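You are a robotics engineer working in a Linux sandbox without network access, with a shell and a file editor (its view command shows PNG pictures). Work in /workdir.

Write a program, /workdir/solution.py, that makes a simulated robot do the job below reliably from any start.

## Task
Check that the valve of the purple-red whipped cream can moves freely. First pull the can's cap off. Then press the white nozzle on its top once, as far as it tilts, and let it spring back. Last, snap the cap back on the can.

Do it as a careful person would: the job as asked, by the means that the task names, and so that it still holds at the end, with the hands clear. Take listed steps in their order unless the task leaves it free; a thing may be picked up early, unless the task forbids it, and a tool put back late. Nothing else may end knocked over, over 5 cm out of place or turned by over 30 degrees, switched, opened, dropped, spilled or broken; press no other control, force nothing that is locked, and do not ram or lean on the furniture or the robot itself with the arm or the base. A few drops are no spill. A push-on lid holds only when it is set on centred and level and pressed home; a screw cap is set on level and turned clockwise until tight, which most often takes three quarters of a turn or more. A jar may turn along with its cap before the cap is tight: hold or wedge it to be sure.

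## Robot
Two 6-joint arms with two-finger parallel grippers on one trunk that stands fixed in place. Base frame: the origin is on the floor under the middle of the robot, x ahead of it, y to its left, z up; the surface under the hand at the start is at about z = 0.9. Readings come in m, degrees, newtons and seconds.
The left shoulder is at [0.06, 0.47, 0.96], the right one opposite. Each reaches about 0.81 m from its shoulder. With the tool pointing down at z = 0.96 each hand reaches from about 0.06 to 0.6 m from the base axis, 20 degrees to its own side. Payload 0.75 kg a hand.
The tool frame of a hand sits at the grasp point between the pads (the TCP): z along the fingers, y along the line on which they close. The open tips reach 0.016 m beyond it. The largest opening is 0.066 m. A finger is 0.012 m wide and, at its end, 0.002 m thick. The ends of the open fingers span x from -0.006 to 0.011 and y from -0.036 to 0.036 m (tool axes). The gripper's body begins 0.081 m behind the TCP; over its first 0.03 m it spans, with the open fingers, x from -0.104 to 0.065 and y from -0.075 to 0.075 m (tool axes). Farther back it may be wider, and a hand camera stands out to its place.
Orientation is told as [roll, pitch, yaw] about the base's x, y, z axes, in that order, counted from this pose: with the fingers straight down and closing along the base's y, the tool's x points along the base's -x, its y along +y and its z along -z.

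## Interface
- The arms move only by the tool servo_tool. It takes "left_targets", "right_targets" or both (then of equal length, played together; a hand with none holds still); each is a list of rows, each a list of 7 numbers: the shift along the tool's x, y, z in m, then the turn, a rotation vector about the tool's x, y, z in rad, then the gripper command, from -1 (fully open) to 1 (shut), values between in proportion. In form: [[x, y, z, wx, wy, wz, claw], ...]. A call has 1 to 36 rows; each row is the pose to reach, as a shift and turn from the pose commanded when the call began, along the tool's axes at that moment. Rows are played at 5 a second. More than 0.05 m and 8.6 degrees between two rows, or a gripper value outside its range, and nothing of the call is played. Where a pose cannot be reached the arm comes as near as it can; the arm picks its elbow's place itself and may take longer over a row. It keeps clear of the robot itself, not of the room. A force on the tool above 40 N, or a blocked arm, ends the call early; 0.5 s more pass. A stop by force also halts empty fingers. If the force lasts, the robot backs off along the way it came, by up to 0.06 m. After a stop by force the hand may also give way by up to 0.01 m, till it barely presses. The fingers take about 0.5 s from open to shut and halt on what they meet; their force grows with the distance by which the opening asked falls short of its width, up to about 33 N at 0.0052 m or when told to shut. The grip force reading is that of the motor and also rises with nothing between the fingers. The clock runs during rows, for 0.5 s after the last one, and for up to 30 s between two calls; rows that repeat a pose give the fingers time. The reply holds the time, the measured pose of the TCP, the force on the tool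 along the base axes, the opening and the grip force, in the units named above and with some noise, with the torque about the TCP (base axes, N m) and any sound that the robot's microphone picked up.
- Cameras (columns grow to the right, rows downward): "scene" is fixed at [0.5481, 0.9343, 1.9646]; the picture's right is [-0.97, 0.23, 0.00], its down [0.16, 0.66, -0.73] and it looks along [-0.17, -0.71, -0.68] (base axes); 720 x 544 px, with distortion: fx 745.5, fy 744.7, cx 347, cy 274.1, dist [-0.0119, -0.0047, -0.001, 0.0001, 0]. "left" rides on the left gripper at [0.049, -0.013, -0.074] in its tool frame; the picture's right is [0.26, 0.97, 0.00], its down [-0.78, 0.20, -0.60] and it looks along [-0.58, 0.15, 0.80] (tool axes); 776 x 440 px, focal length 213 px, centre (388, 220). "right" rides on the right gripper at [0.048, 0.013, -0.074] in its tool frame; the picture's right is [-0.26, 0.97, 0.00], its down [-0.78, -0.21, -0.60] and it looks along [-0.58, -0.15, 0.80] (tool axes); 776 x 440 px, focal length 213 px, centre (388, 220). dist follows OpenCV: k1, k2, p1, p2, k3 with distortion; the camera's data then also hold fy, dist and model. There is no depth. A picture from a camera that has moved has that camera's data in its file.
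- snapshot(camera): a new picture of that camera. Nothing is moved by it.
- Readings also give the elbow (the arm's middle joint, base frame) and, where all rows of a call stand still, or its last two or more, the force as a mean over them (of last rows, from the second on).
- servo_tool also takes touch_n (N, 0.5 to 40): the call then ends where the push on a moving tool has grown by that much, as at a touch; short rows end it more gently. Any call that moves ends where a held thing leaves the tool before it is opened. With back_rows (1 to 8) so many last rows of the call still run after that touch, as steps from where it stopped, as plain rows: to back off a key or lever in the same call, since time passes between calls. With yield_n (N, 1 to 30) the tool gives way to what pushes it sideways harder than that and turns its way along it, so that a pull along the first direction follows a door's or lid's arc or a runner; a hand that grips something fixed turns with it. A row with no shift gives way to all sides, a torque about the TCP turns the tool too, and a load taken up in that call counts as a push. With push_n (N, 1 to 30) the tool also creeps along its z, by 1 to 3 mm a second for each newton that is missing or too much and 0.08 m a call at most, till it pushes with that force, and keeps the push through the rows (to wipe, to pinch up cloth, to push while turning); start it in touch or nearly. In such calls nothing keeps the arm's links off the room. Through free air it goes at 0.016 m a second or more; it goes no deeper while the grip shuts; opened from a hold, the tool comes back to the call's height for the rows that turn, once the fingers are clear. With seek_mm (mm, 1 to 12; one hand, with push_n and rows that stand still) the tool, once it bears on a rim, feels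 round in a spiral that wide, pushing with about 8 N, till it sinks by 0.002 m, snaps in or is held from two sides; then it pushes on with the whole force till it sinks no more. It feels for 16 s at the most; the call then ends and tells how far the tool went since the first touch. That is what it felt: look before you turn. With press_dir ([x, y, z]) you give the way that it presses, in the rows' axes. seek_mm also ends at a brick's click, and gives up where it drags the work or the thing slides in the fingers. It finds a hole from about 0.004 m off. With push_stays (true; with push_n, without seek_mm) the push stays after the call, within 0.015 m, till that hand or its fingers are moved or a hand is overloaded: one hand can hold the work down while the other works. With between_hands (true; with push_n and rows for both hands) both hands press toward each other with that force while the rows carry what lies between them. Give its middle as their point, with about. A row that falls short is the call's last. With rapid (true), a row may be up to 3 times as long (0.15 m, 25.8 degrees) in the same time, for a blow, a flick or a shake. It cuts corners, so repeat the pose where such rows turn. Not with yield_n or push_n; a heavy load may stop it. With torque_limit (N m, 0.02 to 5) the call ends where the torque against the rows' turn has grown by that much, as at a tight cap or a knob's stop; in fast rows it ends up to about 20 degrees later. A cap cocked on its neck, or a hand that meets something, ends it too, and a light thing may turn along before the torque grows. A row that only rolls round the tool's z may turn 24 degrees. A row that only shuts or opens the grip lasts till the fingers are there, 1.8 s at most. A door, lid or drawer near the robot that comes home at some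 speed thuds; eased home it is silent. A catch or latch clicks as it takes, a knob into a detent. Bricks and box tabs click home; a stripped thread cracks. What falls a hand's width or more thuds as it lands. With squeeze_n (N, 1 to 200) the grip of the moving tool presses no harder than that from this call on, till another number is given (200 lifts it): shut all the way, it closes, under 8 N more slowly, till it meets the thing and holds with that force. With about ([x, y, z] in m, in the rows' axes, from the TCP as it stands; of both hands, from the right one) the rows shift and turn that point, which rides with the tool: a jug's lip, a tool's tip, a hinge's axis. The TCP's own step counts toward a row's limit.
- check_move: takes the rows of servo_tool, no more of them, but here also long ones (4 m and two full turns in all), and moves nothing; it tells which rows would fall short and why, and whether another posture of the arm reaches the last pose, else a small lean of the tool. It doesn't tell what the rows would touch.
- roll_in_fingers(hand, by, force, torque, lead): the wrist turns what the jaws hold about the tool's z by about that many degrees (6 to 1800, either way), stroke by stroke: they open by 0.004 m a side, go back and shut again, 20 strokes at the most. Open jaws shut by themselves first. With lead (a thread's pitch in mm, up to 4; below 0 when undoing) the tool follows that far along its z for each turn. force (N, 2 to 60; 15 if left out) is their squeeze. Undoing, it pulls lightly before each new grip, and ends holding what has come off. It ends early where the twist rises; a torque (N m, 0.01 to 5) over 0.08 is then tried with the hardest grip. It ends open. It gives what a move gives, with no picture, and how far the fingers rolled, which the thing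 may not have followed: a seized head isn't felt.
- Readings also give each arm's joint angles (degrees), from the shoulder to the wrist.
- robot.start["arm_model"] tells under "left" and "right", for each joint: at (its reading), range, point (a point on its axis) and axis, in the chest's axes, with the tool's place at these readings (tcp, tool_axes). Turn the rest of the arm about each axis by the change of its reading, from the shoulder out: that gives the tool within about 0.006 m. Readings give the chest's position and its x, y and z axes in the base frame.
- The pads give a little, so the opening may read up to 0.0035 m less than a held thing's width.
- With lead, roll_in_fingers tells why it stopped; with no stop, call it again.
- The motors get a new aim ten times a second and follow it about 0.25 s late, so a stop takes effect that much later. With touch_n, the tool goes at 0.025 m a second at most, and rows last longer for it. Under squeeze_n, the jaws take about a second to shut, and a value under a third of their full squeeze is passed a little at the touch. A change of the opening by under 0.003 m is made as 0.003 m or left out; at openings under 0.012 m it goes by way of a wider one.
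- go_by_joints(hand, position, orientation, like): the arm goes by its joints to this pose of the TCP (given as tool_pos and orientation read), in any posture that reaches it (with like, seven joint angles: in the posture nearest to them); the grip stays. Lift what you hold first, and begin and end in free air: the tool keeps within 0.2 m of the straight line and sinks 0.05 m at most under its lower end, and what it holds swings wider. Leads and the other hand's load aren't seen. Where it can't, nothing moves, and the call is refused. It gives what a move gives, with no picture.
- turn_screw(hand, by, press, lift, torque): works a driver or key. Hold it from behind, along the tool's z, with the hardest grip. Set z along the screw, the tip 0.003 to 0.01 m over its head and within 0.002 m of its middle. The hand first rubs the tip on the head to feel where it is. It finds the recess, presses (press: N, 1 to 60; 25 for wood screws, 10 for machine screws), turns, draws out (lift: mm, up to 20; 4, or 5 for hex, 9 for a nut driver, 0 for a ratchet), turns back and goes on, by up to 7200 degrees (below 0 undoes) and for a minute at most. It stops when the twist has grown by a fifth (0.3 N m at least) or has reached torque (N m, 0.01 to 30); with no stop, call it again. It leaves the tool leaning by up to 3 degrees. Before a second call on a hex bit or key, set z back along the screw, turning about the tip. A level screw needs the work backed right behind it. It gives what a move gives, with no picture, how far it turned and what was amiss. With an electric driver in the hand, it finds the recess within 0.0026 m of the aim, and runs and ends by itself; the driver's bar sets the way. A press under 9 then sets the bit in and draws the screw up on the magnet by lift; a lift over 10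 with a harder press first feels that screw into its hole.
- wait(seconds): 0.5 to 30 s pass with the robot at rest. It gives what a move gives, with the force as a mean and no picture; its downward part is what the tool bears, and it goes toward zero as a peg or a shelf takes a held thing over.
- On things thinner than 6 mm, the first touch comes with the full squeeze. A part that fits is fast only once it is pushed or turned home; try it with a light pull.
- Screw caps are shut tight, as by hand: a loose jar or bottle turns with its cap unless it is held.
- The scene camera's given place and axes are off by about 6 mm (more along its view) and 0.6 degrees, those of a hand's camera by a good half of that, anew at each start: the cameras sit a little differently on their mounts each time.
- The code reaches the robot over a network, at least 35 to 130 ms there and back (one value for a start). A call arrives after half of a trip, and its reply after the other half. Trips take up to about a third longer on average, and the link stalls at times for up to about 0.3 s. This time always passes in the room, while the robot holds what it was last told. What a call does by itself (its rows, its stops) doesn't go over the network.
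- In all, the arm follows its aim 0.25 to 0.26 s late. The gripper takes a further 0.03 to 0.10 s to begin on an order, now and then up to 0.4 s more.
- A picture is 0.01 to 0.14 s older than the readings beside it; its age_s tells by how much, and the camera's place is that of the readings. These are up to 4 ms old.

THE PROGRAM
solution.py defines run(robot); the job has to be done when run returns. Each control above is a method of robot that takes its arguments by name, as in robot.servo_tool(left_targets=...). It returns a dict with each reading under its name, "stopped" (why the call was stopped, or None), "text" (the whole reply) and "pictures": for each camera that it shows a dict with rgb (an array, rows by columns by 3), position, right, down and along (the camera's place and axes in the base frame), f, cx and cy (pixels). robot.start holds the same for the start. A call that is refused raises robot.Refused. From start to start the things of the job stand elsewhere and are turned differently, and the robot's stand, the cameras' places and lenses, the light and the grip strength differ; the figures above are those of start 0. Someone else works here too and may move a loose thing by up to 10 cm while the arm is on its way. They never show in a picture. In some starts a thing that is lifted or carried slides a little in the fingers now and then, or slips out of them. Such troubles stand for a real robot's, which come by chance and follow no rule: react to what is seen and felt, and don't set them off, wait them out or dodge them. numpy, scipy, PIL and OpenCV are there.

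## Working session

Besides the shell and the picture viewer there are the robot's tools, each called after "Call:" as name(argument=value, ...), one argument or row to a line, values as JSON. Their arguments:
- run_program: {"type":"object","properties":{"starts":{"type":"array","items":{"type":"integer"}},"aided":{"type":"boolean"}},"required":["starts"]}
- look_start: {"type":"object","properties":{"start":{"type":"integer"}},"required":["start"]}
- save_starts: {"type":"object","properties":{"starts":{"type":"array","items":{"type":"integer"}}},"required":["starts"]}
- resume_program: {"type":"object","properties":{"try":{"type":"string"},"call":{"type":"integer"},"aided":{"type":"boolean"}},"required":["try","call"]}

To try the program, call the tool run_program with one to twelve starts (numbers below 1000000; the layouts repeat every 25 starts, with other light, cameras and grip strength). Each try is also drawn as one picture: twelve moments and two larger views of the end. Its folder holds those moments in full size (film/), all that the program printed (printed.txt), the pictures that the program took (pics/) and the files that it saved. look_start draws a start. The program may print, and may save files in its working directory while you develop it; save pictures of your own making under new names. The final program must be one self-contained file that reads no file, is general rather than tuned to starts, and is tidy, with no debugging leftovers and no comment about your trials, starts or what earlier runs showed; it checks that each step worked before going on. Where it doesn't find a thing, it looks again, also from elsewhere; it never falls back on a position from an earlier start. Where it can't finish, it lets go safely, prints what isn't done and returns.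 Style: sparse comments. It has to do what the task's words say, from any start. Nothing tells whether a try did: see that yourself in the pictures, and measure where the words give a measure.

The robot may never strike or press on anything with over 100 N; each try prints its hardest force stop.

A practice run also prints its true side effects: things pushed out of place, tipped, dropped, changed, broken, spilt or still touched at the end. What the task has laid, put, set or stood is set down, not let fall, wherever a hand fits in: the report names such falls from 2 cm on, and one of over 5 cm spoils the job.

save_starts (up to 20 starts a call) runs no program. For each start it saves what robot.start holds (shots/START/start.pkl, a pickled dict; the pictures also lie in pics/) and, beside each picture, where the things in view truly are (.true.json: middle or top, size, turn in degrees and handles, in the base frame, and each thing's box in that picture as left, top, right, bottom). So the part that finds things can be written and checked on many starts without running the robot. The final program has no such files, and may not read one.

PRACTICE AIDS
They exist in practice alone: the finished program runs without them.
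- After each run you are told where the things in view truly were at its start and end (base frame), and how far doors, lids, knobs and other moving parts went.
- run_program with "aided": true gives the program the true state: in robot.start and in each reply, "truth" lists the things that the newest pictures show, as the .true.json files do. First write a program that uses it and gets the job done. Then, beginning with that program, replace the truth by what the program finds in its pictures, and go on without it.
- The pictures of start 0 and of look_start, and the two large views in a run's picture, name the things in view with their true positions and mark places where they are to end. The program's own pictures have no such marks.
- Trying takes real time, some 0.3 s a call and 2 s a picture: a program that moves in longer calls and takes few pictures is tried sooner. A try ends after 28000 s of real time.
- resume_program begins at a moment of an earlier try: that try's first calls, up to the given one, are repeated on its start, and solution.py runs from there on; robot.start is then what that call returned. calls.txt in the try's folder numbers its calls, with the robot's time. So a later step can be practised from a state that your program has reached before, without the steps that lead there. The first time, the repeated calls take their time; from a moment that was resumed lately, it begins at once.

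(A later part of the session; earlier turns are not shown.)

Call:
run_program(
  starts=[300,301,302,303,304,305,306,307,308,309,310,311],
)

```text
start 300: the program ran to its end; ended at 127 s after 115 calls; force stops 0; side effects: none; picture: runs/052_start300/film.png
truly, at the start (base frame, m): whipped cream can middle [0.446, -0.182, 0.984], turned -17.0 degrees; can cap middle [0.446, -0.182, 1.088], turned -17.0 degrees; measuring jug middle [0.375, 0.69, 0.972], turned -80.0 degrees; kitchen scale tare button middle [0.498, 0.599, 0.919], slid to -0.0 (shut 0.0, open 0.002); kitchen scale middle [0.58, 0.66, 0.909], turned -86.0 degrees; stemless glass middle [0.67, 0.44, 0.96], turned -92.0 degrees
truly, at the end (base frame, m): whipped cream can middle [0.446, -0.184, 0.984], turned -14.0 degrees; can cap middle [0.446, -0.184, 1.088], turned -18.0 degrees; banana slice middle [0.685, -0.148, 0.937], turned 74.0 degrees; banana slice middle [0.697, -0.119, 0.934], turned -38.0 degrees; banana slice middle [0.717, -0.098, 0.931], turned -120.0 degrees; banana slice middle [0.716, -0.146, 0.931], turned 46.0 degrees; banana slice middle [0.716, -0.176, 0.939], turned -150.0 degrees; banana slice middle [0.751, -0.059, 0.936], turned 159.0 degrees; embossed plate middle [0.752, -0.124, 0.929], turned -78.0 degrees; banana slice middle [0.747, -0.171, 0.932], turned 129.0 degrees; glass of banana pudding middle [0.765, 0.023, 0.98], turned -92.0 degrees; banana slice middle [0.768, -0.118, 0.939], turned 99.0 degrees; banana slice middle [0.776, -0.084, 0.932], turned 74.0 degrees; banana slice middle [0.778, -0.116, 0.94], turned -81.0 degrees; banana slice middle [0.78, -0.054, 0.94], turned -10.0 degrees; banana slice middle [0.778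, -0.148, 0.946], turned -93.0 degrees
truly, parts that move: kitchen scale tare button slides from 0 (shut) to 2 (open) mm: -0 at the start, -0 to -0 on the way, -0 at the end; stand mixer beater turns from 0 (shut) to 180 (open) degrees: 0 at the start, 0 to 0 on the way, 0 at the end; cream nozzle turns from 0 (shut) to 14 (open) degrees: -0 at the start, -0 to 14 on the way, 0 at the end; valve stem turns from -14 (shut) to 14 (open) degrees: -0 at the start, -1.4 to 5 on the way, 0 at the end

start 301: the program ran to its end; ended at 109 s after 99 calls; force stops 0; side effects: none; picture: runs/052_start301/film.png
truly, at the start (base frame, m): whipped cream can middle [0.443, -0.074, 0.984], turned -116.0 degrees; can cap middle [0.443, -0.074, 1.088], turned -116.0 degrees; measuring jug middle [0.375, 0.64, 0.972], turned -80.0 degrees; kitchen scale tare button middle [0.498, 0.549, 0.919], slid to -0.0 (shut 0.0, open 0.002); kitchen scale middle [0.58, 0.61, 0.909], turned -86.0 degrees; stemless glass middle [0.67, 0.39, 0.96], turned -92.0 degrees
truly, at the end (base frame, m): whipped cream can middle [0.443, -0.074, 0.984], turned -116.0 degrees; can cap middle [0.443, -0.074, 1.088], turned -119.0 degrees; banana slice middle [0.685, -0.198, 0.937], turned 74.0 degrees; banana slice middle [0.697, -0.169, 0.934], turned -38.0 degrees; banana slice middle [0.716, -0.226, 0.939], turned -150.0 degrees; banana slice middle [0.716, -0.196, 0.931], turned 46.0 degrees; banana slice middle [0.717, -0.148, 0.931], turned -120.0 degrees; banana slice middle [0.747, -0.221, 0.932], turned 129.0 degrees; embossed plate middle [0.752, -0.174, 0.929], turned -78.0 degrees; vanilla wafer middle [0.767, -0.04, 1.005], turned -92.0 degrees;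 banana slice middle [0.751, -0.109, 0.936], turned 159.0 degrees; glass of banana pudding middle [0.765, -0.027, 0.98], turned -92.0 degrees; banana slice middle [0.768, -0.168, 0.939], turned 99.0 degrees; banana slice middle [0.778, -0.198, 0.946], turned -93.0 degrees; banana slice middle [0.776, -0.2, 0.939], turned -176.0 degrees; banana slice middle [0.778, -0.166, 0.94], turned -81.0 degrees
truly, parts that move: kitchen scale tare button slides from 0 (shut) to 2 (open) mm: -0 at the start, -0 to -0 on the way, -0 at the end; cream nozzle turns from 0 (shut) to 14 (open) degrees: -0 at the start, -0 to 14 on the way, 0 at the end; valve stem turns from -14 (shut) to 14 (open) degrees: -0 at the start, -1 to 0.7 on the way, -0 at the end

start 302: the program ran to its end; ended at 129 s after 117 calls; force stops 0; side effects: none; picture: runs/052_start302/film.png
truly, at the start (base frame, m): whipped cream can middle [0.438, -0.126, 0.984], turned -76.0 degrees; can cap middle [0.438, -0.126, 1.088], turned -76.0 degrees; measuring jug middle [0.375, 0.64, 0.972], turned -80.0 degrees; kitchen scale tare button middle [0.498, 0.549, 0.919], slid to -0.0 (shut 0.0, open 0.002); kitchen scale middle [0.58, 0.61, 0.909], turned -86.0 degrees; stemless glass middle [0.67, 0.39, 0.96], turned -92.0 degrees
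truly, at the end (base frame, m): whipped cream can middle [0.435, -0.128, 0.984], turned -76.0 degrees; can cap middle [0.435, -0.128, 1.088], turned -73.0 degrees; banana slice middle [0.697, -0.169, 0.934], turned -38.0 degrees; banana slice middle [0.685, -0.198, 0.937], turned 74.0 degrees; banana slice middle [0.717, -0.148, 0.931], turned -120.0 degrees; glass of banana pudding middle [0.765, -0.027, 0.98], turned -92.0 degrees; banana slice middle [0.751, -0.109, 0.936], turned 159.0 degrees; banana slice middle [0.716, -0.196, 0.931], turned 46.0 degrees; banana slice middle [0.716, -0.226, 0.939], turned -150.0 degrees; banana slice middle [0.78, -0.104, 0.94], turned -10.0 degrees; embossed plate middle [0.752, -0.174, 0.929], turned -78.0 degrees; banana slice middle [0.776, -0.134, 0.932], turned 74.0 degrees; banana slice middle [0.768, -0.168, 0.939], turned 99.0 degrees; banana slice middle [0.747, -0.221, 0.932], turned 129.0 degrees; banana slice middle [0.778, -0.166, 0.94], turned -81.0 degrees; banana slice middle [0.788, -0.166, 0.94], turned -81.0 degrees
truly, parts that move: kitchen scale tare button slides from 0 (shut) to 2 (open) mm: -0 at the start, -0 to -0 on the way, -0 at the end; cream nozzle turns from 0 (shut) to 14 (open) degrees: 0 at the start, 0 to 14 on the way, 0 at the end; valve stem turns from -14 (shut) to 14 (open) degrees: -0 at the start, -3.1 to 0.5 on the way, -0 at the end

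start 303: the program ran to its end; ended at 163 s after 129 calls; force stops 0; side effects: none; picture: runs/052_start303/film.png
truly, at the start (base frame, m): whipped cream can middle [0.55, -0.02, 0.984], turned -132.0 degrees; can cap middle [0.55, -0.02, 1.088], turned -132.0 degrees
truly, at the end (base frame, m): whipped cream can middle [0.551, -0.025, 0.984], turned -134.0 degrees; can cap middle [0.551, -0.025, 1.088], turned -126.0 degrees; banana slice middle [0.885, -0.048, 0.937], turned 74.0 degrees
truly, parts that move: cream nozzle turns from 0 (shut) to 14 (open) degrees: 0 at the start, 0 to 14 on the way, 0 at the end; valve stem turns from -14 (shut) to 14 (open) degrees: 0 at the start, -0.6 to 0.7 on the way, 0 at the end

start 304: the program ran to its end; ended at 132 s after 111 calls; force stops 0; side effects: none; picture: runs/052_start304/film.png
truly, at the start (base frame, m): whipped cream can middle [0.392, 0.021, 0.984], turned 73.0 degrees; can cap middle [0.392, 0.021, 1.088], turned 73.0 degrees; stand mixer beater middle [0.67, -0.46, 1.031], turned to 0.0 degrees (shut 0.0, open 180.0); mixer bowl middle [0.67, -0.478, 1.016], turned -90.0 degrees
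truly, at the end (base frame, m): whipped cream can middle [0.389, 0.021, 0.984], turned 73.0 degrees; can cap middle [0.389, 0.021, 1.088], turned 66.0 degrees; banana slice middle [0.685, -0.048, 0.937], turned 74.0 degrees; banana slice middle [0.697, -0.019, 0.934], turned -38.0 degrees; banana slice middle [0.716, -0.076, 0.939], turned -150.0 degrees; banana slice middle [0.716, -0.046, 0.931], turned 46.0 degrees; banana slice middle [0.717, 0.002, 0.931], turned -120.0 degrees; banana slice middle [0.747, -0.071, 0.932], turned 129.0 degrees; embossed plate middle [0.752, -0.024, 0.929], turned -78.0 degrees; banana slice middle [0.768, -0.018, 0.939], turned 99.0 degrees; banana slice middle [0.751, 0.041, 0.936], turned 159.0 degrees; banana slice middle [0.778, -0.048, 0.946], turned -93.0 degrees; banana slice middle [0.777, -0.08, 0.934], turned -65.0 degrees; banana slice middle [0.776, -0.05, 0.939], turned -176.0 degrees
truly, parts that move: stand mixer beater turns from 0 (shut) to 180 (open) degrees: 0 at the start, 0 to 0 on the way, 0 at the end; cream nozzle turns from 0 (shut) to 14 (open) degrees: -0 at the start, -0 to 14 on the way, 0 at the end; valve stem turns from -14 (shut) to 14 (open) degrees: -0 at the start, -3.5 to -0 on the way, -0 at the end

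start 305: the program ran to its end; ended at 115 s after 104 calls; force stops 0; side effects: none; picture: runs/052_start305/film.png
truly, at the start (base frame, m): whipped cream can middle [0.405, 0.076, 0.984], turned 124.0 degrees; can cap middle [0.405, 0.076, 1.088], turned 124.0 degrees; stand mixer beater middle [0.72, -0.56, 1.031], turned to 0.0 degrees (shut 0.0, open 180.0)
truly, at the end (base frame, m): whipped cream can middle [0.403, 0.077, 0.984], turned 123.0 degrees; can cap middle [0.403, 0.077, 1.088], turned 128.0 degrees; banana slice middle [0.735, -0.148, 0.937], turned 74.0 degrees; banana slice middle [0.747, -0.119, 0.934], turned -38.0 degrees
truly, parts that move: stand mixer beater turns from 0 (shut) to 180 (open) degrees: 0 at the start, 0 to 0 on the way, 0 at the end; cream nozzle turns from 0 (shut) to 14 (open) degrees: 0 at the start, 0 to 14 on the way, 0 at the end; valve stem turns from -14 (shut) to 14 (open) degrees: -0 at the start, -2 to -0 on the way, 0 at the end

start 306: the program ran to its end; ended at 124 s after 112 calls; force stops 0; side effects: none; picture: runs/052_start306/film.png
truly, at the start (base frame, m): whipped cream can middle [0.448, 0.095, 0.984], turned -141.0 degrees; can cap middle [0.448, 0.095, 1.088], turned -141.0 degrees; stand mixer beater middle [0.67, -0.56, 1.031], turned to 0.0 degrees (shut 0.0, open 180.0); mixer bowl middle [0.67, -0.578, 1.016], turned -90.0 degrees
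truly, at the end (base frame, m): whipped cream can middle [0.446, 0.093, 0.984], turned -139.0 degrees; can cap middle [0.446, 0.093, 1.088], turned -159.0 degrees; banana slice middle [0.685, -0.148, 0.937], turned 74.0 degrees; banana slice middle [0.697, -0.119, 0.934], turned -38.0 degrees; banana slice middle [0.717, -0.098, 0.931], turned -120.0 degrees; banana slice middle [0.716, -0.146, 0.931], turned 46.0 degrees; banana slice middle [0.716, -0.176, 0.939], turned -150.0 degrees; banana slice middle [0.751, -0.059, 0.936], turned 159.0 degrees; glass of banana pudding middle [0.765, 0.023, 0.98], turned -92.0 degrees; embossed plate middle [0.752, -0.124, 0.929], turned -78.0 degrees; banana slice middle [0.747, -0.171, 0.932], turned 129.0 degrees; banana slice middle [0.768, -0.118, 0.939], turned 99.0 degrees; banana slice middle [0.78, -0.054, 0.94], turned -10.0 degrees; banana slice middle [0.776, -0.084, 0.932], turned 74.0 degrees; stemless glass middle [0.67, 0.44, 0.96], turned -92.0 degrees; banana slice middle [0.778, -0.116, 0.94], turned -81.0 degrees
truly, parts that move: stand mixer beater turns from 0 (shut) to 180 (open) degrees: 0 at the start, 0 to 0 on the way, 0 at the end; cream nozzle turns from 0 (shut) to 14 (open) degrees: 0 at the start, 0 to 14 on the way, 0 at the end; valve stem turns from -14 (shut) to 14 (open) degrees: -0 at the start, -2.7 to 0.2 on the way, -0 at the end

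start 307: the program ran to its end; ended at 119 s after 113 calls; force stops 0; side effects: none; picture: runs/052_start307/film.png
truly, at the start (base frame, m): whipped cream can middle [0.379, -0.115, 0.984], turned -12.0 degrees; can cap middle [0.379, -0.115, 1.088], turned -12.0 degrees; measuring jug middle [0.375, 0.69, 0.972], turned -80.0 degrees; kitchen scale tare button middle [0.498, 0.599, 0.919], slid to -0.0 (shut 0.0, open 0.002); kitchen scale middle [0.58, 0.66, 0.909], turned -86.0 degrees; stemless glass middle [0.67, 0.44, 0.96], turned -92.0 degrees
truly, at the end (base frame, m): whipped cream can middle [0.38, -0.115, 0.984], turned -14.0 degrees; can cap middle [0.38, -0.115, 1.088], turned -23.0 degrees; banana slice middle [0.685, -0.148, 0.937], turned 74.0 degrees; banana slice middle [0.697, -0.119, 0.934], turned -38.0 degrees; banana slice middle [0.717, -0.098, 0.931], turned -120.0 degrees; banana slice middle [0.716, -0.146, 0.931], turned 46.0 degrees
truly, parts that move: kitchen scale tare button slides from 0 (shut) to 2 (open) mm: -0 at the start, -0 to -0 on the way, -0 at the end; cream nozzle turns from 0 (shut) to 14 (open) degrees: -0 at the start, -0 to 14 on the way, 0 at the end; valve stem turns from -14 (shut) to 14 (open) degrees: -0 at the start, -2.5 to 4.6 on the way, 0 at the end

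start 308: the program ran to its end; ended at 114 s after 101 calls; force stops 0; side effects: none; picture: runs/052_start308/film.png
truly, at the start (base frame, m): whipped cream can middle [0.477, 0.034, 0.984], turned 4.0 degrees; measuring jug middle [0.375, 0.74, 0.972], turned -80.0 degrees; kitchen scale tare button middle [0.498, 0.649, 0.919], slid to -0.0 (shut 0.0, open 0.002); stand mixer beater middle [0.67, -0.51, 1.031], turned to 0.0 degrees (shut 0.0, open 180.0); mixer bowl middle [0.67, -0.528, 1.016], turned -90.0 degrees; stemless glass middle [0.67, 0.49, 0.96], turned -92.0 degrees; kitchen scale middle [0.58, 0.71, 0.909], turned -86.0 degrees
truly, at the end (base frame, m): whipped cream can middle [0.476, 0.034, 0.984], turned 4.0 degrees; can cap middle [0.476, 0.034, 1.088], turned -9.0 degrees; banana slice middle [0.685, -0.098, 0.937], turned 74.0 degrees; banana slice middle [0.697, -0.069, 0.934], turned -38.0 degrees; banana slice middle [0.716, -0.126, 0.939], turned -150.0 degrees; banana slice middle [0.717, -0.048, 0.931], turned -120.0 degrees; banana slice middle [0.716, -0.096, 0.931], turned 46.0 degrees; banana slice middle [0.747, -0.121, 0.932], turned 129.0 degrees; embossed plate middle [0.752, -0.074, 0.929], turned -78.0 degrees; banana slice middle [0.751, -0.009, 0.936], turned 159.0 degrees; vanilla wafer middle [0.767, 0.06, 1.005], turned -92.0 degrees; banana slice middle [0.768, -0.068, 0.939], turned 99.0 degrees; glass of banana pudding middle [0.765, 0.073, 0.98], turned -92.0 degrees; banana slice middle [0.778, -0.098, 0.946], turned -93.0 degrees; banana slice middle [0.776, -0.1, 0.939], turned -176.0 degrees; banana slice middle [0.778, -0.066, 0.94], turned -81.0 degrees
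truly, parts that move: kitchen scale tare button slides from 0 (shut) to 2 (open) mm: -0 at the start, -0 to -0 on the way, -0 at the end; stand mixer beater turns from 0 (shut) to 180 (open) degrees: 0 at the start, 0 to 0 on the way, 0 at the end; cream nozzle turns from 0 (shut) to 14 (open) degrees: -0 at the start, -0 to 14 on the way, -0 at the end; valve stem turns from -14 (shut) to 14 (open) degrees: -0 at the start, -0.9 to 0.5 on the way, -0 at the end

start 309: the program ran to its end; ended at 118 s after 105 calls; force stops 0; side effects: none; picture: runs/052_start309/film.png
truly, at the start (base frame, m): whipped cream can middle [0.471, -0.095, 0.984], turned 110.0 degrees; can cap middle [0.471, -0.095, 1.088], turned 110.0 degrees; measuring jug middle [0.375, 0.69, 0.972], turned -80.0 degrees; kitchen scale tare button middle [0.498, 0.599, 0.919], slid to -0.0 (shut 0.0, open 0.002); kitchen scale middle [0.58, 0.66, 0.909], turned -86.0 degrees; stemless glass middle [0.67, 0.44, 0.96], turned -92.0 degrees
truly, at the end (base frame, m): whipped cream can middle [0.471, -0.095, 0.984], turned 110.0 degrees; can cap middle [0.471, -0.095, 1.088], turned 112.0 degrees; banana slice middle [0.685, -0.148, 0.937], turned 74.0 degrees; banana slice middle [0.697, -0.119, 0.934], turned -38.0 degrees; banana slice middle [0.717, -0.098, 0.931], turned -120.0 degrees; glass of banana pudding middle [0.765, 0.023, 0.98], turned -92.0 degrees; banana slice middle [0.716, -0.176, 0.939], turned -150.0 degrees; banana slice middle [0.751, -0.059, 0.936], turned 159.0 degrees; banana slice middle [0.716, -0.146, 0.931], turned 46.0 degrees; embossed plate middle [0.752, -0.124, 0.929], turned -78.0 degrees; banana slice middle [0.78, -0.054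, 0.94], turned -10.0 degrees; banana slice middle [0.747, -0.171, 0.932], turned 129.0 degrees; banana slice middle [0.776, -0.084, 0.932], turned 74.0 degrees; banana slice middle [0.768, -0.118, 0.939], turned 99.0 degrees; banana slice middle [0.778, -0.116, 0.94], turned -81.0 degrees; banana slice middle [0.788, -0.116, 0.94], turned -81.0 degrees
truly, parts that move: kitchen scale tare button slides from 0 (shut) to 2 (open) mm: -0 at the start, -0 to -0 on the way, -0 at the end; cream nozzle turns from 0 (shut) to 14 (open) degrees: -0 at the start, -0 to 14 on the way, 0 at the end; valve stem turns from -14 (shut) to 14 (open) degrees: -0 at the start, -1.2 to 1.4 on the way, -0 at the end

start 310: the program ran to its end; ended at 121 s after 114 calls; force stops 0; side effects: none; picture: runs/052_start310/film.png
truly, at the start (base frame, m): whipped cream can middle [0.376, -0.042, 0.984], turned -54.0 degrees; can cap middle [0.376, -0.042, 1.088], turned -54.0 degrees; measuring jug middle [0.325, 0.64, 0.972], turned -80.0 degrees; kitchen scale tare button middle [0.448, 0.549, 0.919], slid to -0.0 (shut 0.0, open 0.002); kitchen scale middle [0.53, 0.61, 0.909], turned -86.0 degrees; stemless glass middle [0.62, 0.39, 0.96], turned -92.0 degrees; top utensil unit drawer middle [0.473, 0.48, 0.78], slid to 0.0 (shut 0.0, open 0.475)
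truly, at the end (base frame, m): whipped cream can middle [0.377, -0.045, 0.984], turned -50.0 degrees; can cap middle [0.377, -0.045, 1.088], turned -51.0 degrees; banana slice middle [0.635, -0.198, 0.937], turned 74.0 degrees; banana slice middle [0.647, -0.169, 0.934], turned -38.0 degrees; banana slice middle [0.667, -0.148, 0.931], turned -120.0 degrees; banana slice middle [0.666, -0.226, 0.939], turned -150.0 degrees; banana slice middle [0.666, -0.196, 0.931], turned 46.0 degrees; vanilla wafer middle [0.713, -0.011, 1.009], turned -114.0 degrees; glass of banana pudding middle [0.715, -0.027, 0.98], turned -92.0 degrees; vanilla wafer middle [0.726, -0.009, 0.999], turned 62.0 degrees; banana slice middle [0.701, -0.109, 0.936], turned 159.0 degrees; banana slice middle [0.697, -0.221, 0.932], turned 129.0 degrees; embossed plate middle [0.702, -0.174, 0.929], turned -78.0 degrees
truly, parts that move: kitchen scale tare button slides from 0 (shut) to 2 (open) mm: -0 at the start, -0 to -0 on the way, -0 at the end; top utensil unit drawer slides from 0 (shut) to 475 (open) mm: 0 at the start, 0 to 0 on the way, 0 at the end; cream nozzle turns from 0 (shut) to 14 (open) degrees: 0 at the start, 0 to 14 on the way, 0 at the end; valve stem turns from -14 (shut) to 14 (open) degrees: 0 at the start, -0.7 to 2.3 on the way, -0 at the end

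start 311: the program ran to its end; ended at 113 s after 101 calls; force stops 0; side effects: none; picture: runs/052_start311/film.png
truly, at the start (base frame, m): whipped cream can middle [0.384, -0.029, 0.984], turned 55.0 degrees; can cap middle [0.384, -0.029, 1.088], turned 55.0 degrees; measuring jug middle [0.425, 0.74, 0.972], turned -80.0 degrees; kitchen scale tare button middle [0.548, 0.649, 0.919], slid to -0.0 (shut 0.0, open 0.002)
truly, at the end (base frame, m): whipped cream can middle [0.384, -0.029, 0.984], turned 55.0 degrees; can cap middle [0.384, -0.029, 1.088], turned 53.0 degrees; banana slice middle [0.735, -0.098, 0.937], turned 74.0 degrees
truly, parts that move: kitchen scale tare button slides from 0 (shut) to 2 (open) mm: -0 at the start, -0 to -0 on the way, -0 at the end; cream nozzle turns from 0 (shut) to 14 (open) degrees: -0 at the start, -0 to 14 on the way, 0 at the end; valve stem turns from -14 (shut) to 14 (open) degrees: -0 at the start, -0 to 3.2 on the way, -0 at the end
```

Call:
run_program(
  starts=[312,313,314,315,316,317,318,319,320,321,322,323],
)

```text
start 312: the program ran to its end; ended at 120 s after 107 calls; force stops 0; side effects: none; picture: runs/053_start312/film.png
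truly, at the start (base frame, m): whipped cream can middle [0.435, -0.062, 0.984], turned 47.0 degrees; can cap middle [0.435, -0.062, 1.088], turned 47.0 degrees; measuring jug middle [0.425, 0.54, 0.972], turned -80.0 degrees; kitchen scale tare button middle [0.548, 0.449, 0.919], slid to -0.0 (shut 0.0, open 0.002); kitchen scale middle [0.63, 0.51, 0.909], turned -86.0 degrees
truly, at the end (base frame, m): whipped cream can middle [0.432, -0.061, 0.984], turned 47.0 degrees; can cap middle [0.432, -0.061, 1.088], turned 55.0 degrees; banana slice middle [0.735, -0.298, 0.937], turned 74.0 degrees; banana slice middle [0.747, -0.269, 0.934], turned -38.0 degrees; banana slice middle [0.767, -0.248, 0.931], turned -120.0 degrees
truly, parts that move: kitchen scale tare button slides from 0 (shut) to 2 (open) mm: -0 at the start, -0 to -0 on the way, -0 at the end; cream nozzle turns from 0 (shut) to 14 (open) degrees: -0 at the start, -0 to 14 on the way, 0 at the end; valve stem turns from -14 (shut) to 14 (open) degrees: -0 at the start, -0 to 1.3 on the way, -0 at the end

start 313: the program ran to its end; ended at 119 s after 109 calls; force stops 0; side effects: none; picture: runs/053_start313/film.png
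truly, at the start (base frame, m): whipped cream can middle [0.42, -0.001, 0.984], turned 59.0 degrees; can cap middle [0.42, -0.001, 1.088], turned 59.0 degrees; stand mixer beater middle [0.67, -0.66, 1.031], turned to 0.0 degrees (shut 0.0, open 180.0); mixer bowl middle [0.67, -0.678, 1.016], turned -90.0 degrees
truly, at the end (base frame, m): whipped cream can middle [0.425, -0.003, 0.984], turned 64.0 degrees; can cap middle [0.425, -0.003, 1.088], turned 52.0 degrees; banana slice middle [0.685, -0.248, 0.937], turned 74.0 degrees; banana slice middle [0.697, -0.219, 0.934], turned -38.0 degrees; banana slice middle [0.717, -0.198, 0.931], turned -120.0 degrees; banana slice middle [0.716, -0.246, 0.931], turned 46.0 degrees; banana slice middle [0.716, -0.276, 0.939], turned -150.0 degrees; vanilla wafer middle [0.763, -0.061, 1.009], turned -114.0 degrees; banana slice middle [0.751, -0.159, 0.936], turned 159.0 degrees; glass of banana pudding middle [0.765, -0.077, 0.98], turned -92.0 degrees; stemless glass middle [0.67, 0.34, 0.96], turned -92.0 degrees; embossed plate middle [0.752, -0.224, 0.929], turned -78.0 degrees; banana slice middle [0.747, -0.271, 0.932], turned 129.0 degrees; banana slice middle [0.768, -0.218, 0.939], turned 99.0 degrees; banana slice middle [0.78, -0.154, 0.94], turned -10.0 degrees; banana slice middle [0.776, -0.184, 0.932], turned 74.0 degrees
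truly, parts that move: stand mixer beater turns from 0 (shut) to 180 (open) degrees: 0 at the start, 0 to 0 on the way, 0 at the end; cream nozzle turns from 0 (shut) to 14 (open) degrees: 0 at the start, 0 to 14 on the way, 0 at the end; valve stem turns from -14 (shut) to 14 (open) degrees: 0 at the start, -0.8 to 3.7 on the way, 0 at the end

start 314: the program ran to its end; ended at 117 s after 110 calls; force stops 0; side effects: none; picture: runs/053_start314/film.png
truly, at the start (base frame, m): whipped cream can middle [0.418, 0.043, 0.984], turned -92.0 degrees; can cap middle [0.418, 0.043, 1.088], turned -92.0 degrees; stand mixer beater middle [0.67, -0.61, 1.031], turned to 0.0 degrees (shut 0.0, open 180.0); mixer bowl middle [0.67, -0.628, 1.016], turned -90.0 degrees
truly, at the end (base frame, m): whipped cream can middle [0.415, 0.042, 0.984], turned -91.0 degrees; can cap middle [0.415, 0.042, 1.088], turned -87.0 degrees; banana slice middle [0.685, -0.198, 0.937], turned 74.0 degrees; banana slice middle [0.697, -0.169, 0.934], turned -38.0 degrees; banana slice middle [0.716, -0.196, 0.931], turned 46.0 degrees; banana slice middle [0.716, -0.226, 0.939], turned -150.0 degrees; banana slice middle [0.751, -0.109, 0.936], turned 159.0 degrees; glass of banana pudding middle [0.765, -0.027, 0.98], turned -92.0 degrees; embossed plate middle [0.752, -0.174, 0.929], turned -78.0 degrees; banana slice middle [0.747, -0.221, 0.932], turned 129.0 degrees; banana slice middle [0.768, -0.168, 0.939], turned 99.0 degrees; banana slice middle [0.78, -0.104, 0.94], turned -10.0 degrees; banana slice middle [0.776, -0.134, 0.932], turned 74.0 degrees; banana slice middle [0.778, -0.166, 0.94], turned -81.0 degrees; banana slice middle [0.778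, -0.198, 0.946], turned -93.0 degrees; banana slice middle [0.776, -0.2, 0.939], turned -176.0 degrees
truly, parts that move: stand mixer beater turns from 0 (shut) to 180 (open) degrees: 0 at the start, 0 to 0 on the way, 0 at the end; cream nozzle turns from 0 (shut) to 14 (open) degrees: -0 at the start, -0 to 14 on the way, 0 at the end; valve stem turns from -14 (shut) to 14 (open) degrees: 0 at the start, -0.5 to 1.9 on the way, 0 at the end

start 315: the program ran to its end; ended at 118 s after 107 calls; force stops 0; side effects: none; picture: runs/053_start315/film.png
truly, at the start (base frame, m): whipped cream can middle [0.393, 0.061, 0.984], turned 26.0 degrees; can cap middle [0.393, 0.061, 1.088], turned 26.0 degrees; stand mixer beater middle [0.62, -0.56, 1.031], turned to 0.0 degrees (shut 0.0, open 180.0); mixer bowl middle [0.62, -0.578, 1.016], turned -90.0 degrees; stand mixer head middle [0.701, -0.56, 1.186], turned to -0.0 degrees (shut 0.0, open 50.0)
truly, at the end (base frame, m): whipped cream can middle [0.392, 0.06, 0.984], turned 25.0 degrees; can cap middle [0.392, 0.06, 1.088], turned 20.0 degrees; banana slice middle [0.667, -0.098, 0.931], turned -120.0 degrees; banana slice middle [0.701, -0.059, 0.936], turned 159.0 degrees; glass of banana pudding middle [0.715, 0.023, 0.98], turned -92.0 degrees; embossed plate middle [0.702, -0.124, 0.929], turned -78.0 degrees; banana slice middle [0.718, -0.118, 0.939], turned 99.0 degrees; banana slice middle [0.726, -0.084, 0.932], turned 74.0 degrees; banana slice middle [0.73, -0.054, 0.94], turned -10.0 degrees; banana slice middle [0.728, -0.116, 0.94], turned -81.0 degrees; banana slice middle [0.738, -0.116, 0.94], turned -81.0 degrees; wooden cutting board middle [0.734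, -0.099, 0.91], turned -92.0 degrees
truly, parts that move: stand mixer beater turns from 0 (shut) to 180 (open) degrees: 0 at the start, 0 to 0 on the way, 0 at the end; stand mixer head turns from 0 (shut) to 50 (open) degrees: -0 at the start, -0 to -0 on the way, -0 at the end; cream nozzle turns from 0 (shut) to 14 (open) degrees: -0 at the start, -0 to 14 on the way, 0 at the end; valve stem turns from -14 (shut) to 14 (open) degrees: 0 at the start, -0.5 to 1.2 on the way, -0 at the end

start 316: the program ran to its end; ended at 115 s after 104 calls; force stops 0; side effects: none; picture: runs/053_start316/film.png
truly, at the start (base frame, m): whipped cream can middle [0.403, -0.002, 0.984], turned 59.0 degrees; can cap middle [0.403, -0.002, 1.088], turned 59.0 degrees
truly, at the end (base frame, m): whipped cream can middle [0.402, -0.002, 0.984], turned 59.0 degrees; can cap middle [0.402, -0.002, 1.088], turned 55.0 degrees; banana slice middle [0.697, -0.169, 0.934], turned -38.0 degrees; banana slice middle [0.717, -0.148, 0.931], turned -120.0 degrees; banana slice middle [0.716, -0.196, 0.931], turned 46.0 degrees; banana slice middle [0.751, -0.109, 0.936], turned 159.0 degrees; embossed plate middle [0.752, -0.174, 0.929], turned -78.0 degrees; banana slice middle [0.747, -0.221, 0.932], turned 129.0 degrees; glass of banana pudding middle [0.765, -0.027, 0.98], turned -92.0 degrees; banana slice middle [0.768, -0.168, 0.939], turned 99.0 degrees; banana slice middle [0.776, -0.134, 0.932], turned 74.0 degrees; banana slice middle [0.778, -0.166, 0.94], turned -81.0 degrees; banana slice middle [0.78, -0.104, 0.94], turned -10.0 degrees; banana slice middle [0.778, -0.198, 0.946], turned -93.0 degrees; banana slice middle [0.776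, -0.2, 0.939], turned -176.0 degrees; banana slice middle [0.775, -0.2, 0.931], turned 101.0 degrees
truly, parts that move: cream nozzle turns from 0 (shut) to 14 (open) degrees: -0 at the start, -0 to 14 on the way, 0 at the end; valve stem turns from -14 (shut) to 14 (open) degrees: 0 at the start, -0.8 to 0.7 on the way, 0 at the end

start 317: the program ran to its end; ended at 176 s after 153 calls; force stops 0; side effects: none; picture: runs/053_start317/film.png
truly, at the start (base frame, m): whipped cream can middle [0.598, 0.012, 0.984], turned -92.0 degrees; can cap middle [0.598, 0.012, 1.088], turned -92.0 degrees
truly, at the end (base frame, m): whipped cream can middle [0.598, 0.009, 0.984], turned -89.0 degrees; can cap middle [0.598, 0.009, 1.088], turned -92.0 degrees; banana slice middle [0.835, 0.002, 0.937], turned 74.0 degrees; banana slice middle [0.866, -0.026, 0.939], turned -150.0 degrees; banana slice middle [0.847, 0.031, 0.934], turned -38.0 degrees; banana slice middle [0.866, 0.004, 0.931], turned 46.0 degrees; banana slice middle [0.867, 0.052, 0.931], turned -120.0 degrees; banana slice middle [0.897, -0.021, 0.932], turned 129.0 degrees; embossed plate middle [0.902, 0.026, 0.929], turned -78.0 degrees; stand mixer beater middle [0.82, -0.41, 1.031], turned to 0.0 degrees (shut 0.0, open 180.0); banana slice middle [0.927, -0.03, 0.934], turned -65.0 degrees; vanilla wafer middle [0.913, 0.189, 1.009], turned -114.0 degrees; banana slice middle [0.928, 0.002, 0.946], turned -93.0 degrees; mixer bowl middle [0.82, -0.428, 1.016], turned -90.0 degrees; banana slice middle [0.926, 0.0, 0.939], turned -176.0 degrees; banana slice middle [0.925, 0.0, 0.931], turned 101.0 degrees
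truly, parts that move: cream nozzle turns from 0 (shut) to 14 (open) degrees: 0 at the start, 0 to 14 on the way, 0 at the end; valve stem turns from -14 (shut) to 14 (open) degrees: -0 at the start, -0.1 to 4.2 on the way, -0 at the end; stand mixer beater turns from 0 (shut) to 180 (open) degrees: 0 at the start, 0 to 0 on the way, 0 at the end

start 318: the program ran to its end; ended at 127 s after 110 calls; force stops 0; side effects: none; picture: runs/053_start318/film.png
truly, at the start (base frame, m): whipped cream can middle [0.299, -0.117, 0.984], turned -4.0 degrees; can cap middle [0.299, -0.117, 1.088], turned -4.0 degrees; measuring jug middle [0.325, 0.74, 0.972], turned -80.0 degrees; kitchen scale tare button middle [0.448, 0.649, 0.919], slid to -0.0 (shut 0.0, open 0.002); stemless glass middle [0.62, 0.49, 0.96], turned -92.0 degrees; stand mixer beater middle [0.62, -0.51, 1.031], turned to 0.0 degrees (shut 0.0, open 180.0); mixer bowl middle [0.62, -0.528, 1.016], turned -90.0 degrees; kitchen scale middle [0.53, 0.71, 0.909], turned -86.0 degrees
truly, at the end (base frame, m): whipped cream can middle [0.298, -0.117, 0.984], turned -4.0 degrees; can cap middle [0.298, -0.117, 1.088], turned -23.0 degrees; banana slice middle [0.635, -0.098, 0.937], turned 74.0 degrees; banana slice middle [0.647, -0.069, 0.934], turned -38.0 degrees; banana slice middle [0.667, -0.048, 0.931], turned -120.0 degrees
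truly, parts that move: kitchen scale tare button slides from 0 (shut) to 2 (open) mm: -0 at the start, -0 to -0 on the way, -0 at the end; stand mixer beater turns from 0 (shut) to 180 (open) degrees: 0 at the start, 0 to 0 on the way, 0 at the end; cream nozzle turns from 0 (shut) to 14 (open) degrees: 0 at the start, 0 to 14 on the way, 0 at the end; valve stem turns from -14 (shut) to 14 (open) degrees: -0 at the start, -0.6 to 3.6 on the way, 0 at the end

start 319: the program ran to its end; ended at 122 s after 110 calls; force stops 0; side effects: none; picture: runs/053_start319/film.png
truly, at the start (base frame, m): whipped cream can middle [0.422, 0.001, 0.984], turned 31.0 degrees; stand mixer beater middle [0.62, -0.41, 1.031], turned to 0.0 degrees (shut 0.0, open 180.0); mixer bowl middle [0.62, -0.428, 1.016], turned -90.0 degrees; stemless glass middle [0.62, 0.59, 0.96], turned -92.0 degrees; stand mixer head middle [0.701, -0.41, 1.186], turned to -0.0 degrees (shut 0.0, open 50.0); microwave door middle [0.578, -0.754, 1.041], turned to 0.0 degrees (shut 0.0, open 100.0); measuring jug middle [0.325, 0.84, 0.972], turned -80.0 degrees
truly, at the end (base frame, m): whipped cream can middle [0.425, 0.0, 0.984], turned 28.0 degrees; can cap middle [0.425, 0.0, 1.088], turned 28.0 degrees; banana slice middle [0.635, 0.002, 0.937], turned 74.0 degrees; banana slice middle [0.647, 0.031, 0.934], turned -38.0 degrees; banana slice middle [0.666, -0.026, 0.939], turned -150.0 degrees; vanilla wafer middle [0.693, 0.159, 1.007], turned -62.0 degrees; banana slice middle [0.667, 0.052, 0.931], turned -120.0 degrees; banana slice middle [0.666, 0.004, 0.931], turned 46.0 degrees; banana slice middle [0.697, -0.021, 0.932], turned 129.0 degrees;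 vanilla wafer middle [0.717, 0.16, 1.005], turned -92.0 degrees; banana slice middle [0.701, 0.091, 0.936], turned 159.0 degrees; glass of banana pudding middle [0.715, 0.173, 0.98], turned -92.0 degrees; embossed plate middle [0.702, 0.026, 0.929], turned -78.0 degrees; stand mixer beater middle [0.62, -0.41, 1.031], turned to 0.0 degrees (shut 0.0, open 180.0); banana slice middle [0.718, 0.032, 0.939], turned 99.0 degrees; banana slice middle [0.727, -0.03, 0.934], turned -65.0 degrees
truly, parts that move: stand mixer beater turns from 0 (shut) to 180 (open) degrees: 0 at the start, 0 to 0 on the way, 0 at the end; stand mixer head turns from 0 (shut) to 50 (open) degrees: -0 at the start, -0 to -0 on the way, -0 at the end; microwave door turns from 0 (shut) to 100 (open) degrees: 0 at the start, 0 to 0 on the way, 0 at the end; cream nozzle turns from 0 (shut) to 14 (open) degrees: 0 at the start, 0 to 14 on the way, -0 at the end; valve stem turns from -14 (shut) to 14 (open) degrees: -0 at the start, -4.1 to 0.9 on the way, 0 at the end

start 320: the program ran to its end; ended at 127 s after 114 calls; force stops 0; side effects: none; picture: runs/053_start320/film.png
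truly, at the start (base frame, m): whipped cream can middle [0.517, 0.003, 0.984], turned -93.0 degrees; can cap middle [0.517, 0.003, 1.088], turned -93.0 degrees
truly, at the end (base frame, m): whipped cream can middle [0.514, 0.002, 0.984], turned -92.0 degrees; can cap middle [0.514, 0.002, 1.088], turned -78.0 degrees; banana slice middle [0.685, -0.098, 0.937], turned 74.0 degrees; banana slice middle [0.697, -0.069, 0.934], turned -38.0 degrees; banana slice middle [0.716, -0.126, 0.939], turned -150.0 degrees; banana slice middle [0.716, -0.096, 0.931], turned 46.0 degrees; banana slice middle [0.717, -0.048, 0.931], turned -120.0 degrees; banana slice middle [0.747, -0.121, 0.932], turned 129.0 degrees; embossed plate middle [0.752, -0.074, 0.929], turned -78.0 degrees; banana slice middle [0.751, -0.009, 0.936], turned 159.0 degrees; banana slice middle [0.768, -0.068, 0.939], turned 99.0 degrees; banana slice middle [0.778, -0.098, 0.946], turned -93.0 degrees; banana slice middle [0.776, -0.1, 0.939], turned -176.0 degrees; banana slice middle [0.775, -0.1, 0.931], turned 101.0 degrees; banana slice middle [0.777, -0.13, 0.934], turned -65.0 degrees; banana slice middle [0.778, -0.066, 0.94], turned -81.0 degrees
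truly, parts that move: cream nozzle turns from 0 (shut) to 14 (open) degrees: 0 at the start, 0 to 14 on the way, 0 at the end; valve stem turns from -14 (shut) to 14 (open) degrees: -0 at the start, -0.5 to 9.1 on the way, 0 at the end

start 321: the program ran to its end; ended at 114 s after 102 calls; force stops 0; side effects: none; picture: runs/053_start321/film.png
truly, at the start (base frame, m): whipped cream can middle [0.358, -0.022, 0.984], turned -6.0 degrees; can cap middle [0.358, -0.022, 1.088], turned -6.0 degrees; measuring jug middle [0.375, 0.64, 0.972], turned -80.0 degrees; kitchen scale tare button middle [0.498, 0.549, 0.919], slid to -0.0 (shut 0.0, open 0.002); kitchen scale middle [0.58, 0.61, 0.909], turned -86.0 degrees; stemless glass middle [0.67, 0.39, 0.96], turned -92.0 degrees
truly, at the end (base frame, m): whipped cream can middle [0.358, -0.022, 0.984], turned -5.0 degrees; can cap middle [0.358, -0.022, 1.088], turned -16.0 degrees; banana slice middle [0.685, -0.198, 0.937], turned 74.0 degrees; banana slice middle [0.697, -0.169, 0.934], turned -38.0 degrees
truly, parts that move: kitchen scale tare button slides from 0 (shut) to 2 (open) mm: -0 at the start, -0 to -0 on the way, -0 at the end; cream nozzle turns from 0 (shut) to 14 (open) degrees: -0 at the start, -0 to 14 on the way, -0 at the end; valve stem turns from -14 (shut) to 14 (open) degrees: -0 at the start, -0.1 to 2.7 on the way, -0 at the end

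start 322: the program ran to its end; ended at 137 s after 121 calls; force stops 0; side effects: none; picture: runs/053_start322/film.png
truly, at the start (base frame, m): whipped cream can middle [0.497, -0.067, 0.984], turned -177.0 degrees; can cap middle [0.497, -0.067, 1.088], turned -177.0 degrees; measuring jug middle [0.375, 0.64, 0.972], turned -80.0 degrees; kitchen scale tare button middle [0.498, 0.549, 0.919], slid to -0.0 (shut 0.0, open 0.002); kitchen scale middle [0.58, 0.61, 0.909], turned -86.0 degrees; stemless glass middle [0.67, 0.39, 0.96], turned -92.0 degrees
truly, at the end (base frame, m): whipped cream can middle [0.498, -0.065, 0.984], turned -175.0 degrees; can cap middle [0.498, -0.065, 1.088], turned -165.0 degrees; banana slice middle [0.685, -0.198, 0.937], turned 74.0 degrees; banana slice middle [0.697, -0.169, 0.934], turned -38.0 degrees; banana slice middle [0.717, -0.148, 0.931], turned -120.0 degrees; banana slice middle [0.716, -0.226, 0.939], turned -150.0 degrees; banana slice middle [0.716, -0.196, 0.931], turned 46.0 degrees; glass of banana pudding middle [0.765, -0.027, 0.98], turned -92.0 degrees; banana slice middle [0.751, -0.109, 0.936], turned 159.0 degrees; banana slice middle [0.747, -0.221, 0.932], turned 129.0 degrees; embossed plate middle [0.752, -0.174, 0.929], turned -78.0 degrees; banana slice middle [0.768, -0.168, 0.939], turned 99.0 degrees; banana slice middle [0.778, -0.198, 0.946], turned -93.0 degrees; banana slice middle [0.778, -0.166, 0.94], turned -81.0 degrees; banana slice middle [0.78, -0.104, 0.94], turned -10.0 degrees; banana slice middle [0.776, -0.2, 0.939], turned -176.0 degrees
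truly, parts that move: kitchen scale tare button slides from 0 (shut) to 2 (open) mm: -0 at the start, -0 to -0 on the way, -0 at the end; cream nozzle turns from 0 (shut) to 14 (open) degrees: -0 at the start, -0 to 14 on the way, 0 at the end; valve stem turns from -14 (shut) to 14 (open) degrees: 0 at the start, 0 to 6.2 on the way, 0 at the end

start 323: the program ran to its end; ended at 135 s after 122 calls; force stops 0; side effects: none; picture: runs/053_start323/film.png
truly, at the start (base frame, m): whipped cream can middle [0.394, 0.096, 0.984], turned -176.0 degrees; can cap middle [0.394, 0.096, 1.088], turned -176.0 degrees; stand mixer beater middle [0.67, -0.56, 1.031], turned to 0.0 degrees (shut 0.0, open 180.0); mixer bowl middle [0.67, -0.578, 1.016], turned -90.0 degrees
truly, at the end (base frame, m): whipped cream can middle [0.395, 0.095, 0.984], turned -177.0 degrees; can cap middle [0.395, 0.095, 1.088], turned -178.0 degrees; banana slice middle [0.751, -0.059, 0.936], turned 159.0 degrees; glass of banana pudding middle [0.765, 0.023, 0.98], turned -92.0 degrees
truly, parts that move: stand mixer beater turns from 0 (shut) to 180 (open) degrees: 0 at the start, 0 to 0 on the way, 0 at the end; cream nozzle turns from 0 (shut) to 14 (open) degrees: 0 at the start, 0 to 14 on the way, 0 at the end; valve stem turns from -14 (shut) to 14 (open) degrees: -0 at the start, -1.6 to -0 on the way, -0 at the end
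```

View /workdir/runs/052_start303/film.png

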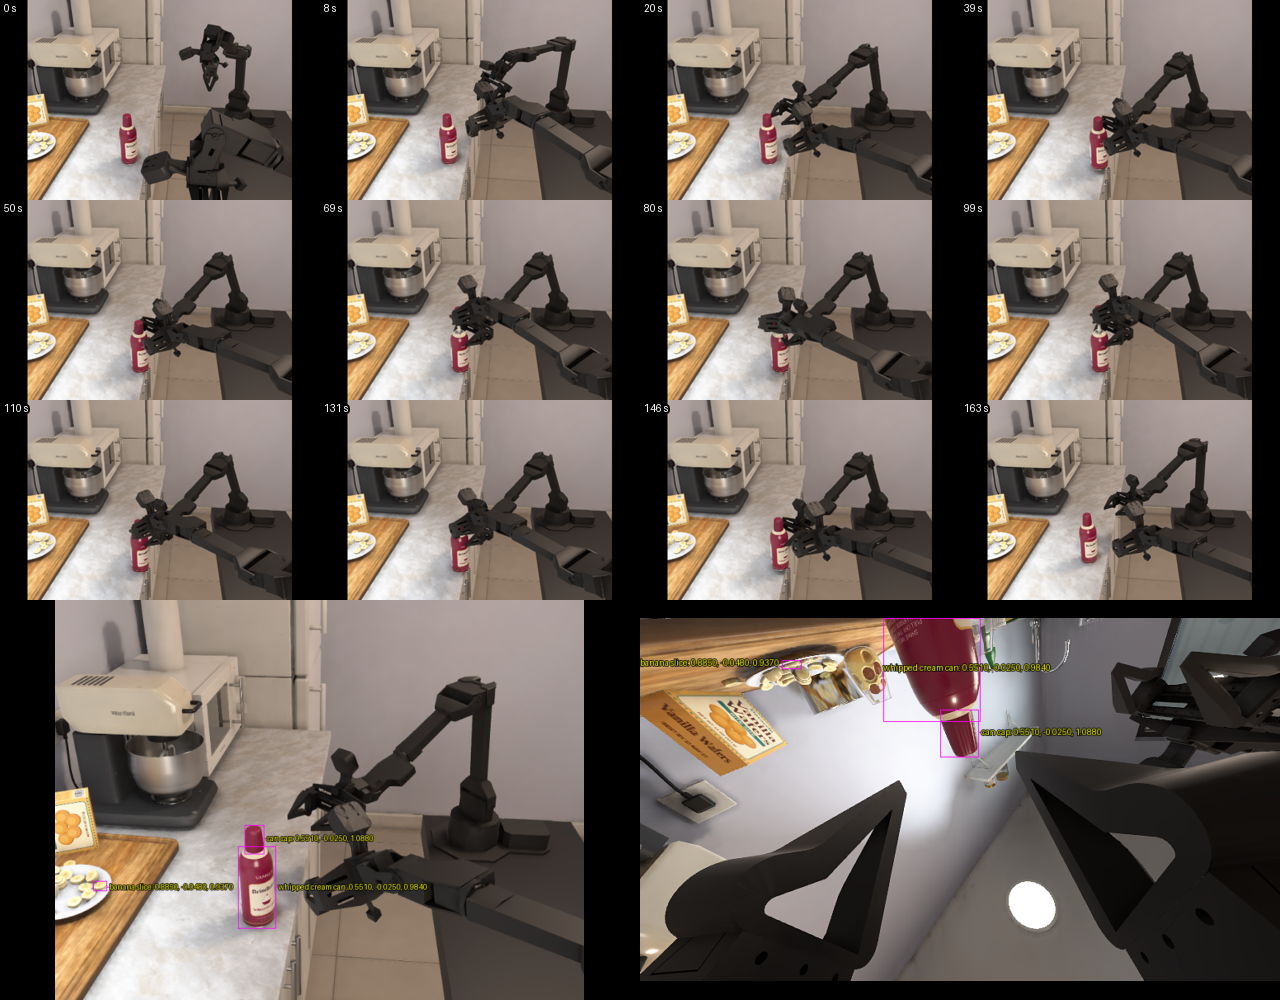

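Call:
run_program(
  starts=[324],
)

```text
start 324: the program ran to its end; ended at 112 s after 101 calls; force stops 0; side effects: none; picture: runs/054_start324/film.png
truly, at the start (base frame, m): whipped cream can middle [0.351, -0.084, 0.984], turned -158.0 degrees; can cap middle [0.351, -0.084, 1.088], turned -158.0 degrees; measuring jug middle [0.375, 0.74, 0.972], turned -80.0 degrees; kitchen scale tare button middle [0.498, 0.649, 0.919], slid to -0.0 (shut 0.0, open 0.002); stemless glass middle [0.67, 0.49, 0.96], turned -92.0 degrees
truly, at the end (base frame, m): whipped cream can middle [0.35, -0.083, 0.984], turned -157.0 degrees; can cap middle [0.35, -0.083, 1.088], turned -162.0 degrees; banana slice middle [0.685, -0.098, 0.937], turned 74.0 degrees
truly, parts that move: kitchen scale tare button slides from 0 (shut) to 2 (open) mm: -0 at the start, -0 to -0 on the way, -0 at the end; cream nozzle turns from 0 (shut) to 14 (open) degrees: -0 at the start, -0 to 14 on the way, 0 at the end; valve stem turns from -14 (shut) to 14 (open) degrees: 0 at the start, -3.4 to 2 on the way, -0 at the end
```

```bash
cd /workdir && cmp solution.py dev/final_051.py && echo same; ls runs/053_start317; head -c 600 runs/053_start317/calls.txt; echo; for d in runs/05[234]_*; do echo "$d printed: $(tr '\n' ' ' < $d/printed.txt | cut -c1-200) | $(grep -o 'heard[^|]*' $d/calls.txt | tr '\n' ' ' | cut -c1-120)"; done
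```

```text
same
calls.txt
film
film.png
pics
printed.txt
solution.py
1 0.1 s snapshot
2 2.5 s go_by_joints
3 4.3 s go_by_joints
4 4.3 s snapshot
5 5.8 s snapshot
6 7.5 s snapshot
7 14.7 s go_by_joints
8 17.5 s go_by_joints
9 17.5 s snapshot
10 18.0 s snapshot
11 20.6 s servo_tool
12 20.7 s snapshot
13 22.7 s servo_tool
14 23.9 s servo_tool
15 25.0 s servo_tool
16 25.1 s snapshot
17 26.5 s servo_tool
18 27.7 s servo_tool
19 28.8 s servo_tool
20 28.9 s snapshot
21 30.4 s servo_tool
22 31.5 s servo_tool
23 31.6 s snapshot
24 35.0 s servo_tool
25 36.2 s servo_tool
26 37.3 s servo_tool
27 38.9 s servo_tool
28 40.6 s servo_tool
29 41.8 s servo_tool
30 41.9 s snapshot
runs/052_start300 printed:  | 
runs/052_start301 printed:  | 
runs/052_start302 printed:  | 
runs/052_start303 printed:  | 
runs/052_start304 printed:  | 
runs/052_start305 printed:  | 
runs/052_start306 printed:  | 
runs/052_start307 printed:  | 
runs/052_start308 printed:  | 
runs/052_start309 printed:  | 
runs/052_start310 printed:  | 
runs/052_start311 printed:  | 
runs/053_start312 printed:  | 
runs/053_start313 printed:  | 
runs/053_start314 printed:  | 
runs/053_start315 printed:  | 
runs/053_start316 printed:  | 
runs/053_start317 printed:  | 
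runs/053_start318 printed:  | 
runs/053_start319 printed:  | 
runs/053_start320 printed:  | 
runs/053_start321 printed:  | 
runs/053_start322 printed:  | 
runs/053_start323 printed:  | 
runs/054_start324 printed:  | 
```

```bash
cd /workdir && for d in runs/050_* runs/049_start67 runs/049_start92 runs/049_start117 runs/049_start142; do echo "$d $(wc -l < $d/calls.txt) $(grep -c NOTE $d/log.txt) regrips $(grep -c 'regrip/grip' $d/log.txt)"; done; for d in runs/053_start317 runs/052_start303 runs/050_start192; do echo $d; awk '{printf "%s", ($4=="snapshot"?"p":($4=="servo_tool"?"s":($4=="wait"?"W":"G")))}' $d/calls.txt; echo; done; for d in runs/05[234]_*; do echo -n "$(basename $d):$(grep -c wait $d/calls.txt) "; done
```

```text
runs/050_start117 151 0 regrips 3
runs/050_start167 142 0 regrips 2
runs/050_start192 135 0 regrips 2
runs/050_start217 146 0 regrips 2
runs/050_start242 197 1 regrips 2
runs/050_start267 149 0 regrips 2
runs/049_start67 138 0 regrips 2
runs/049_start92 151 0 regrips 2
runs/049_start117 142 0 regrips 2
runs/049_start142 137 0 regrips 2
runs/053_start317
pGGpppGGppspssspssspsspsssssspssssssssssspspssspssspsspssWspspsspsspsspspspspspspspspspspspspspspspsspspsspspssspssspssspssspssppsssssssssssssssspsssssss
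runs/052_start303
pGGpppGGppspssspsssssspssssssssssspspssspsspsWspsspspsspspspspspspspspspspspspspsspspssspsspssspssspssppspssssssssssssssspsssssss
runs/050_start192
pGGpppGGppspspssssspssssssssssspspsspsspssssWspsspsspssspspspspspspspspspspspspsspspsspspspspspssspssspsspssppssssssssssssssssspsssssss
052_start300:1 052_start301:1 052_start302:1 052_start303:1 052_start304:1 052_start305:1 052_start306:1 052_start307:1 052_start308:1 052_start309:1 052_start310:1 052_start311:1 053_start312:1 053_start313:1 053_start314:1 053_start315:1 053_start316:1 053_start317:1 053_start318:1 053_start319:1 053_start320:1 053_start321:1 053_start322:1 053_start323:1 054_start324:1 
```

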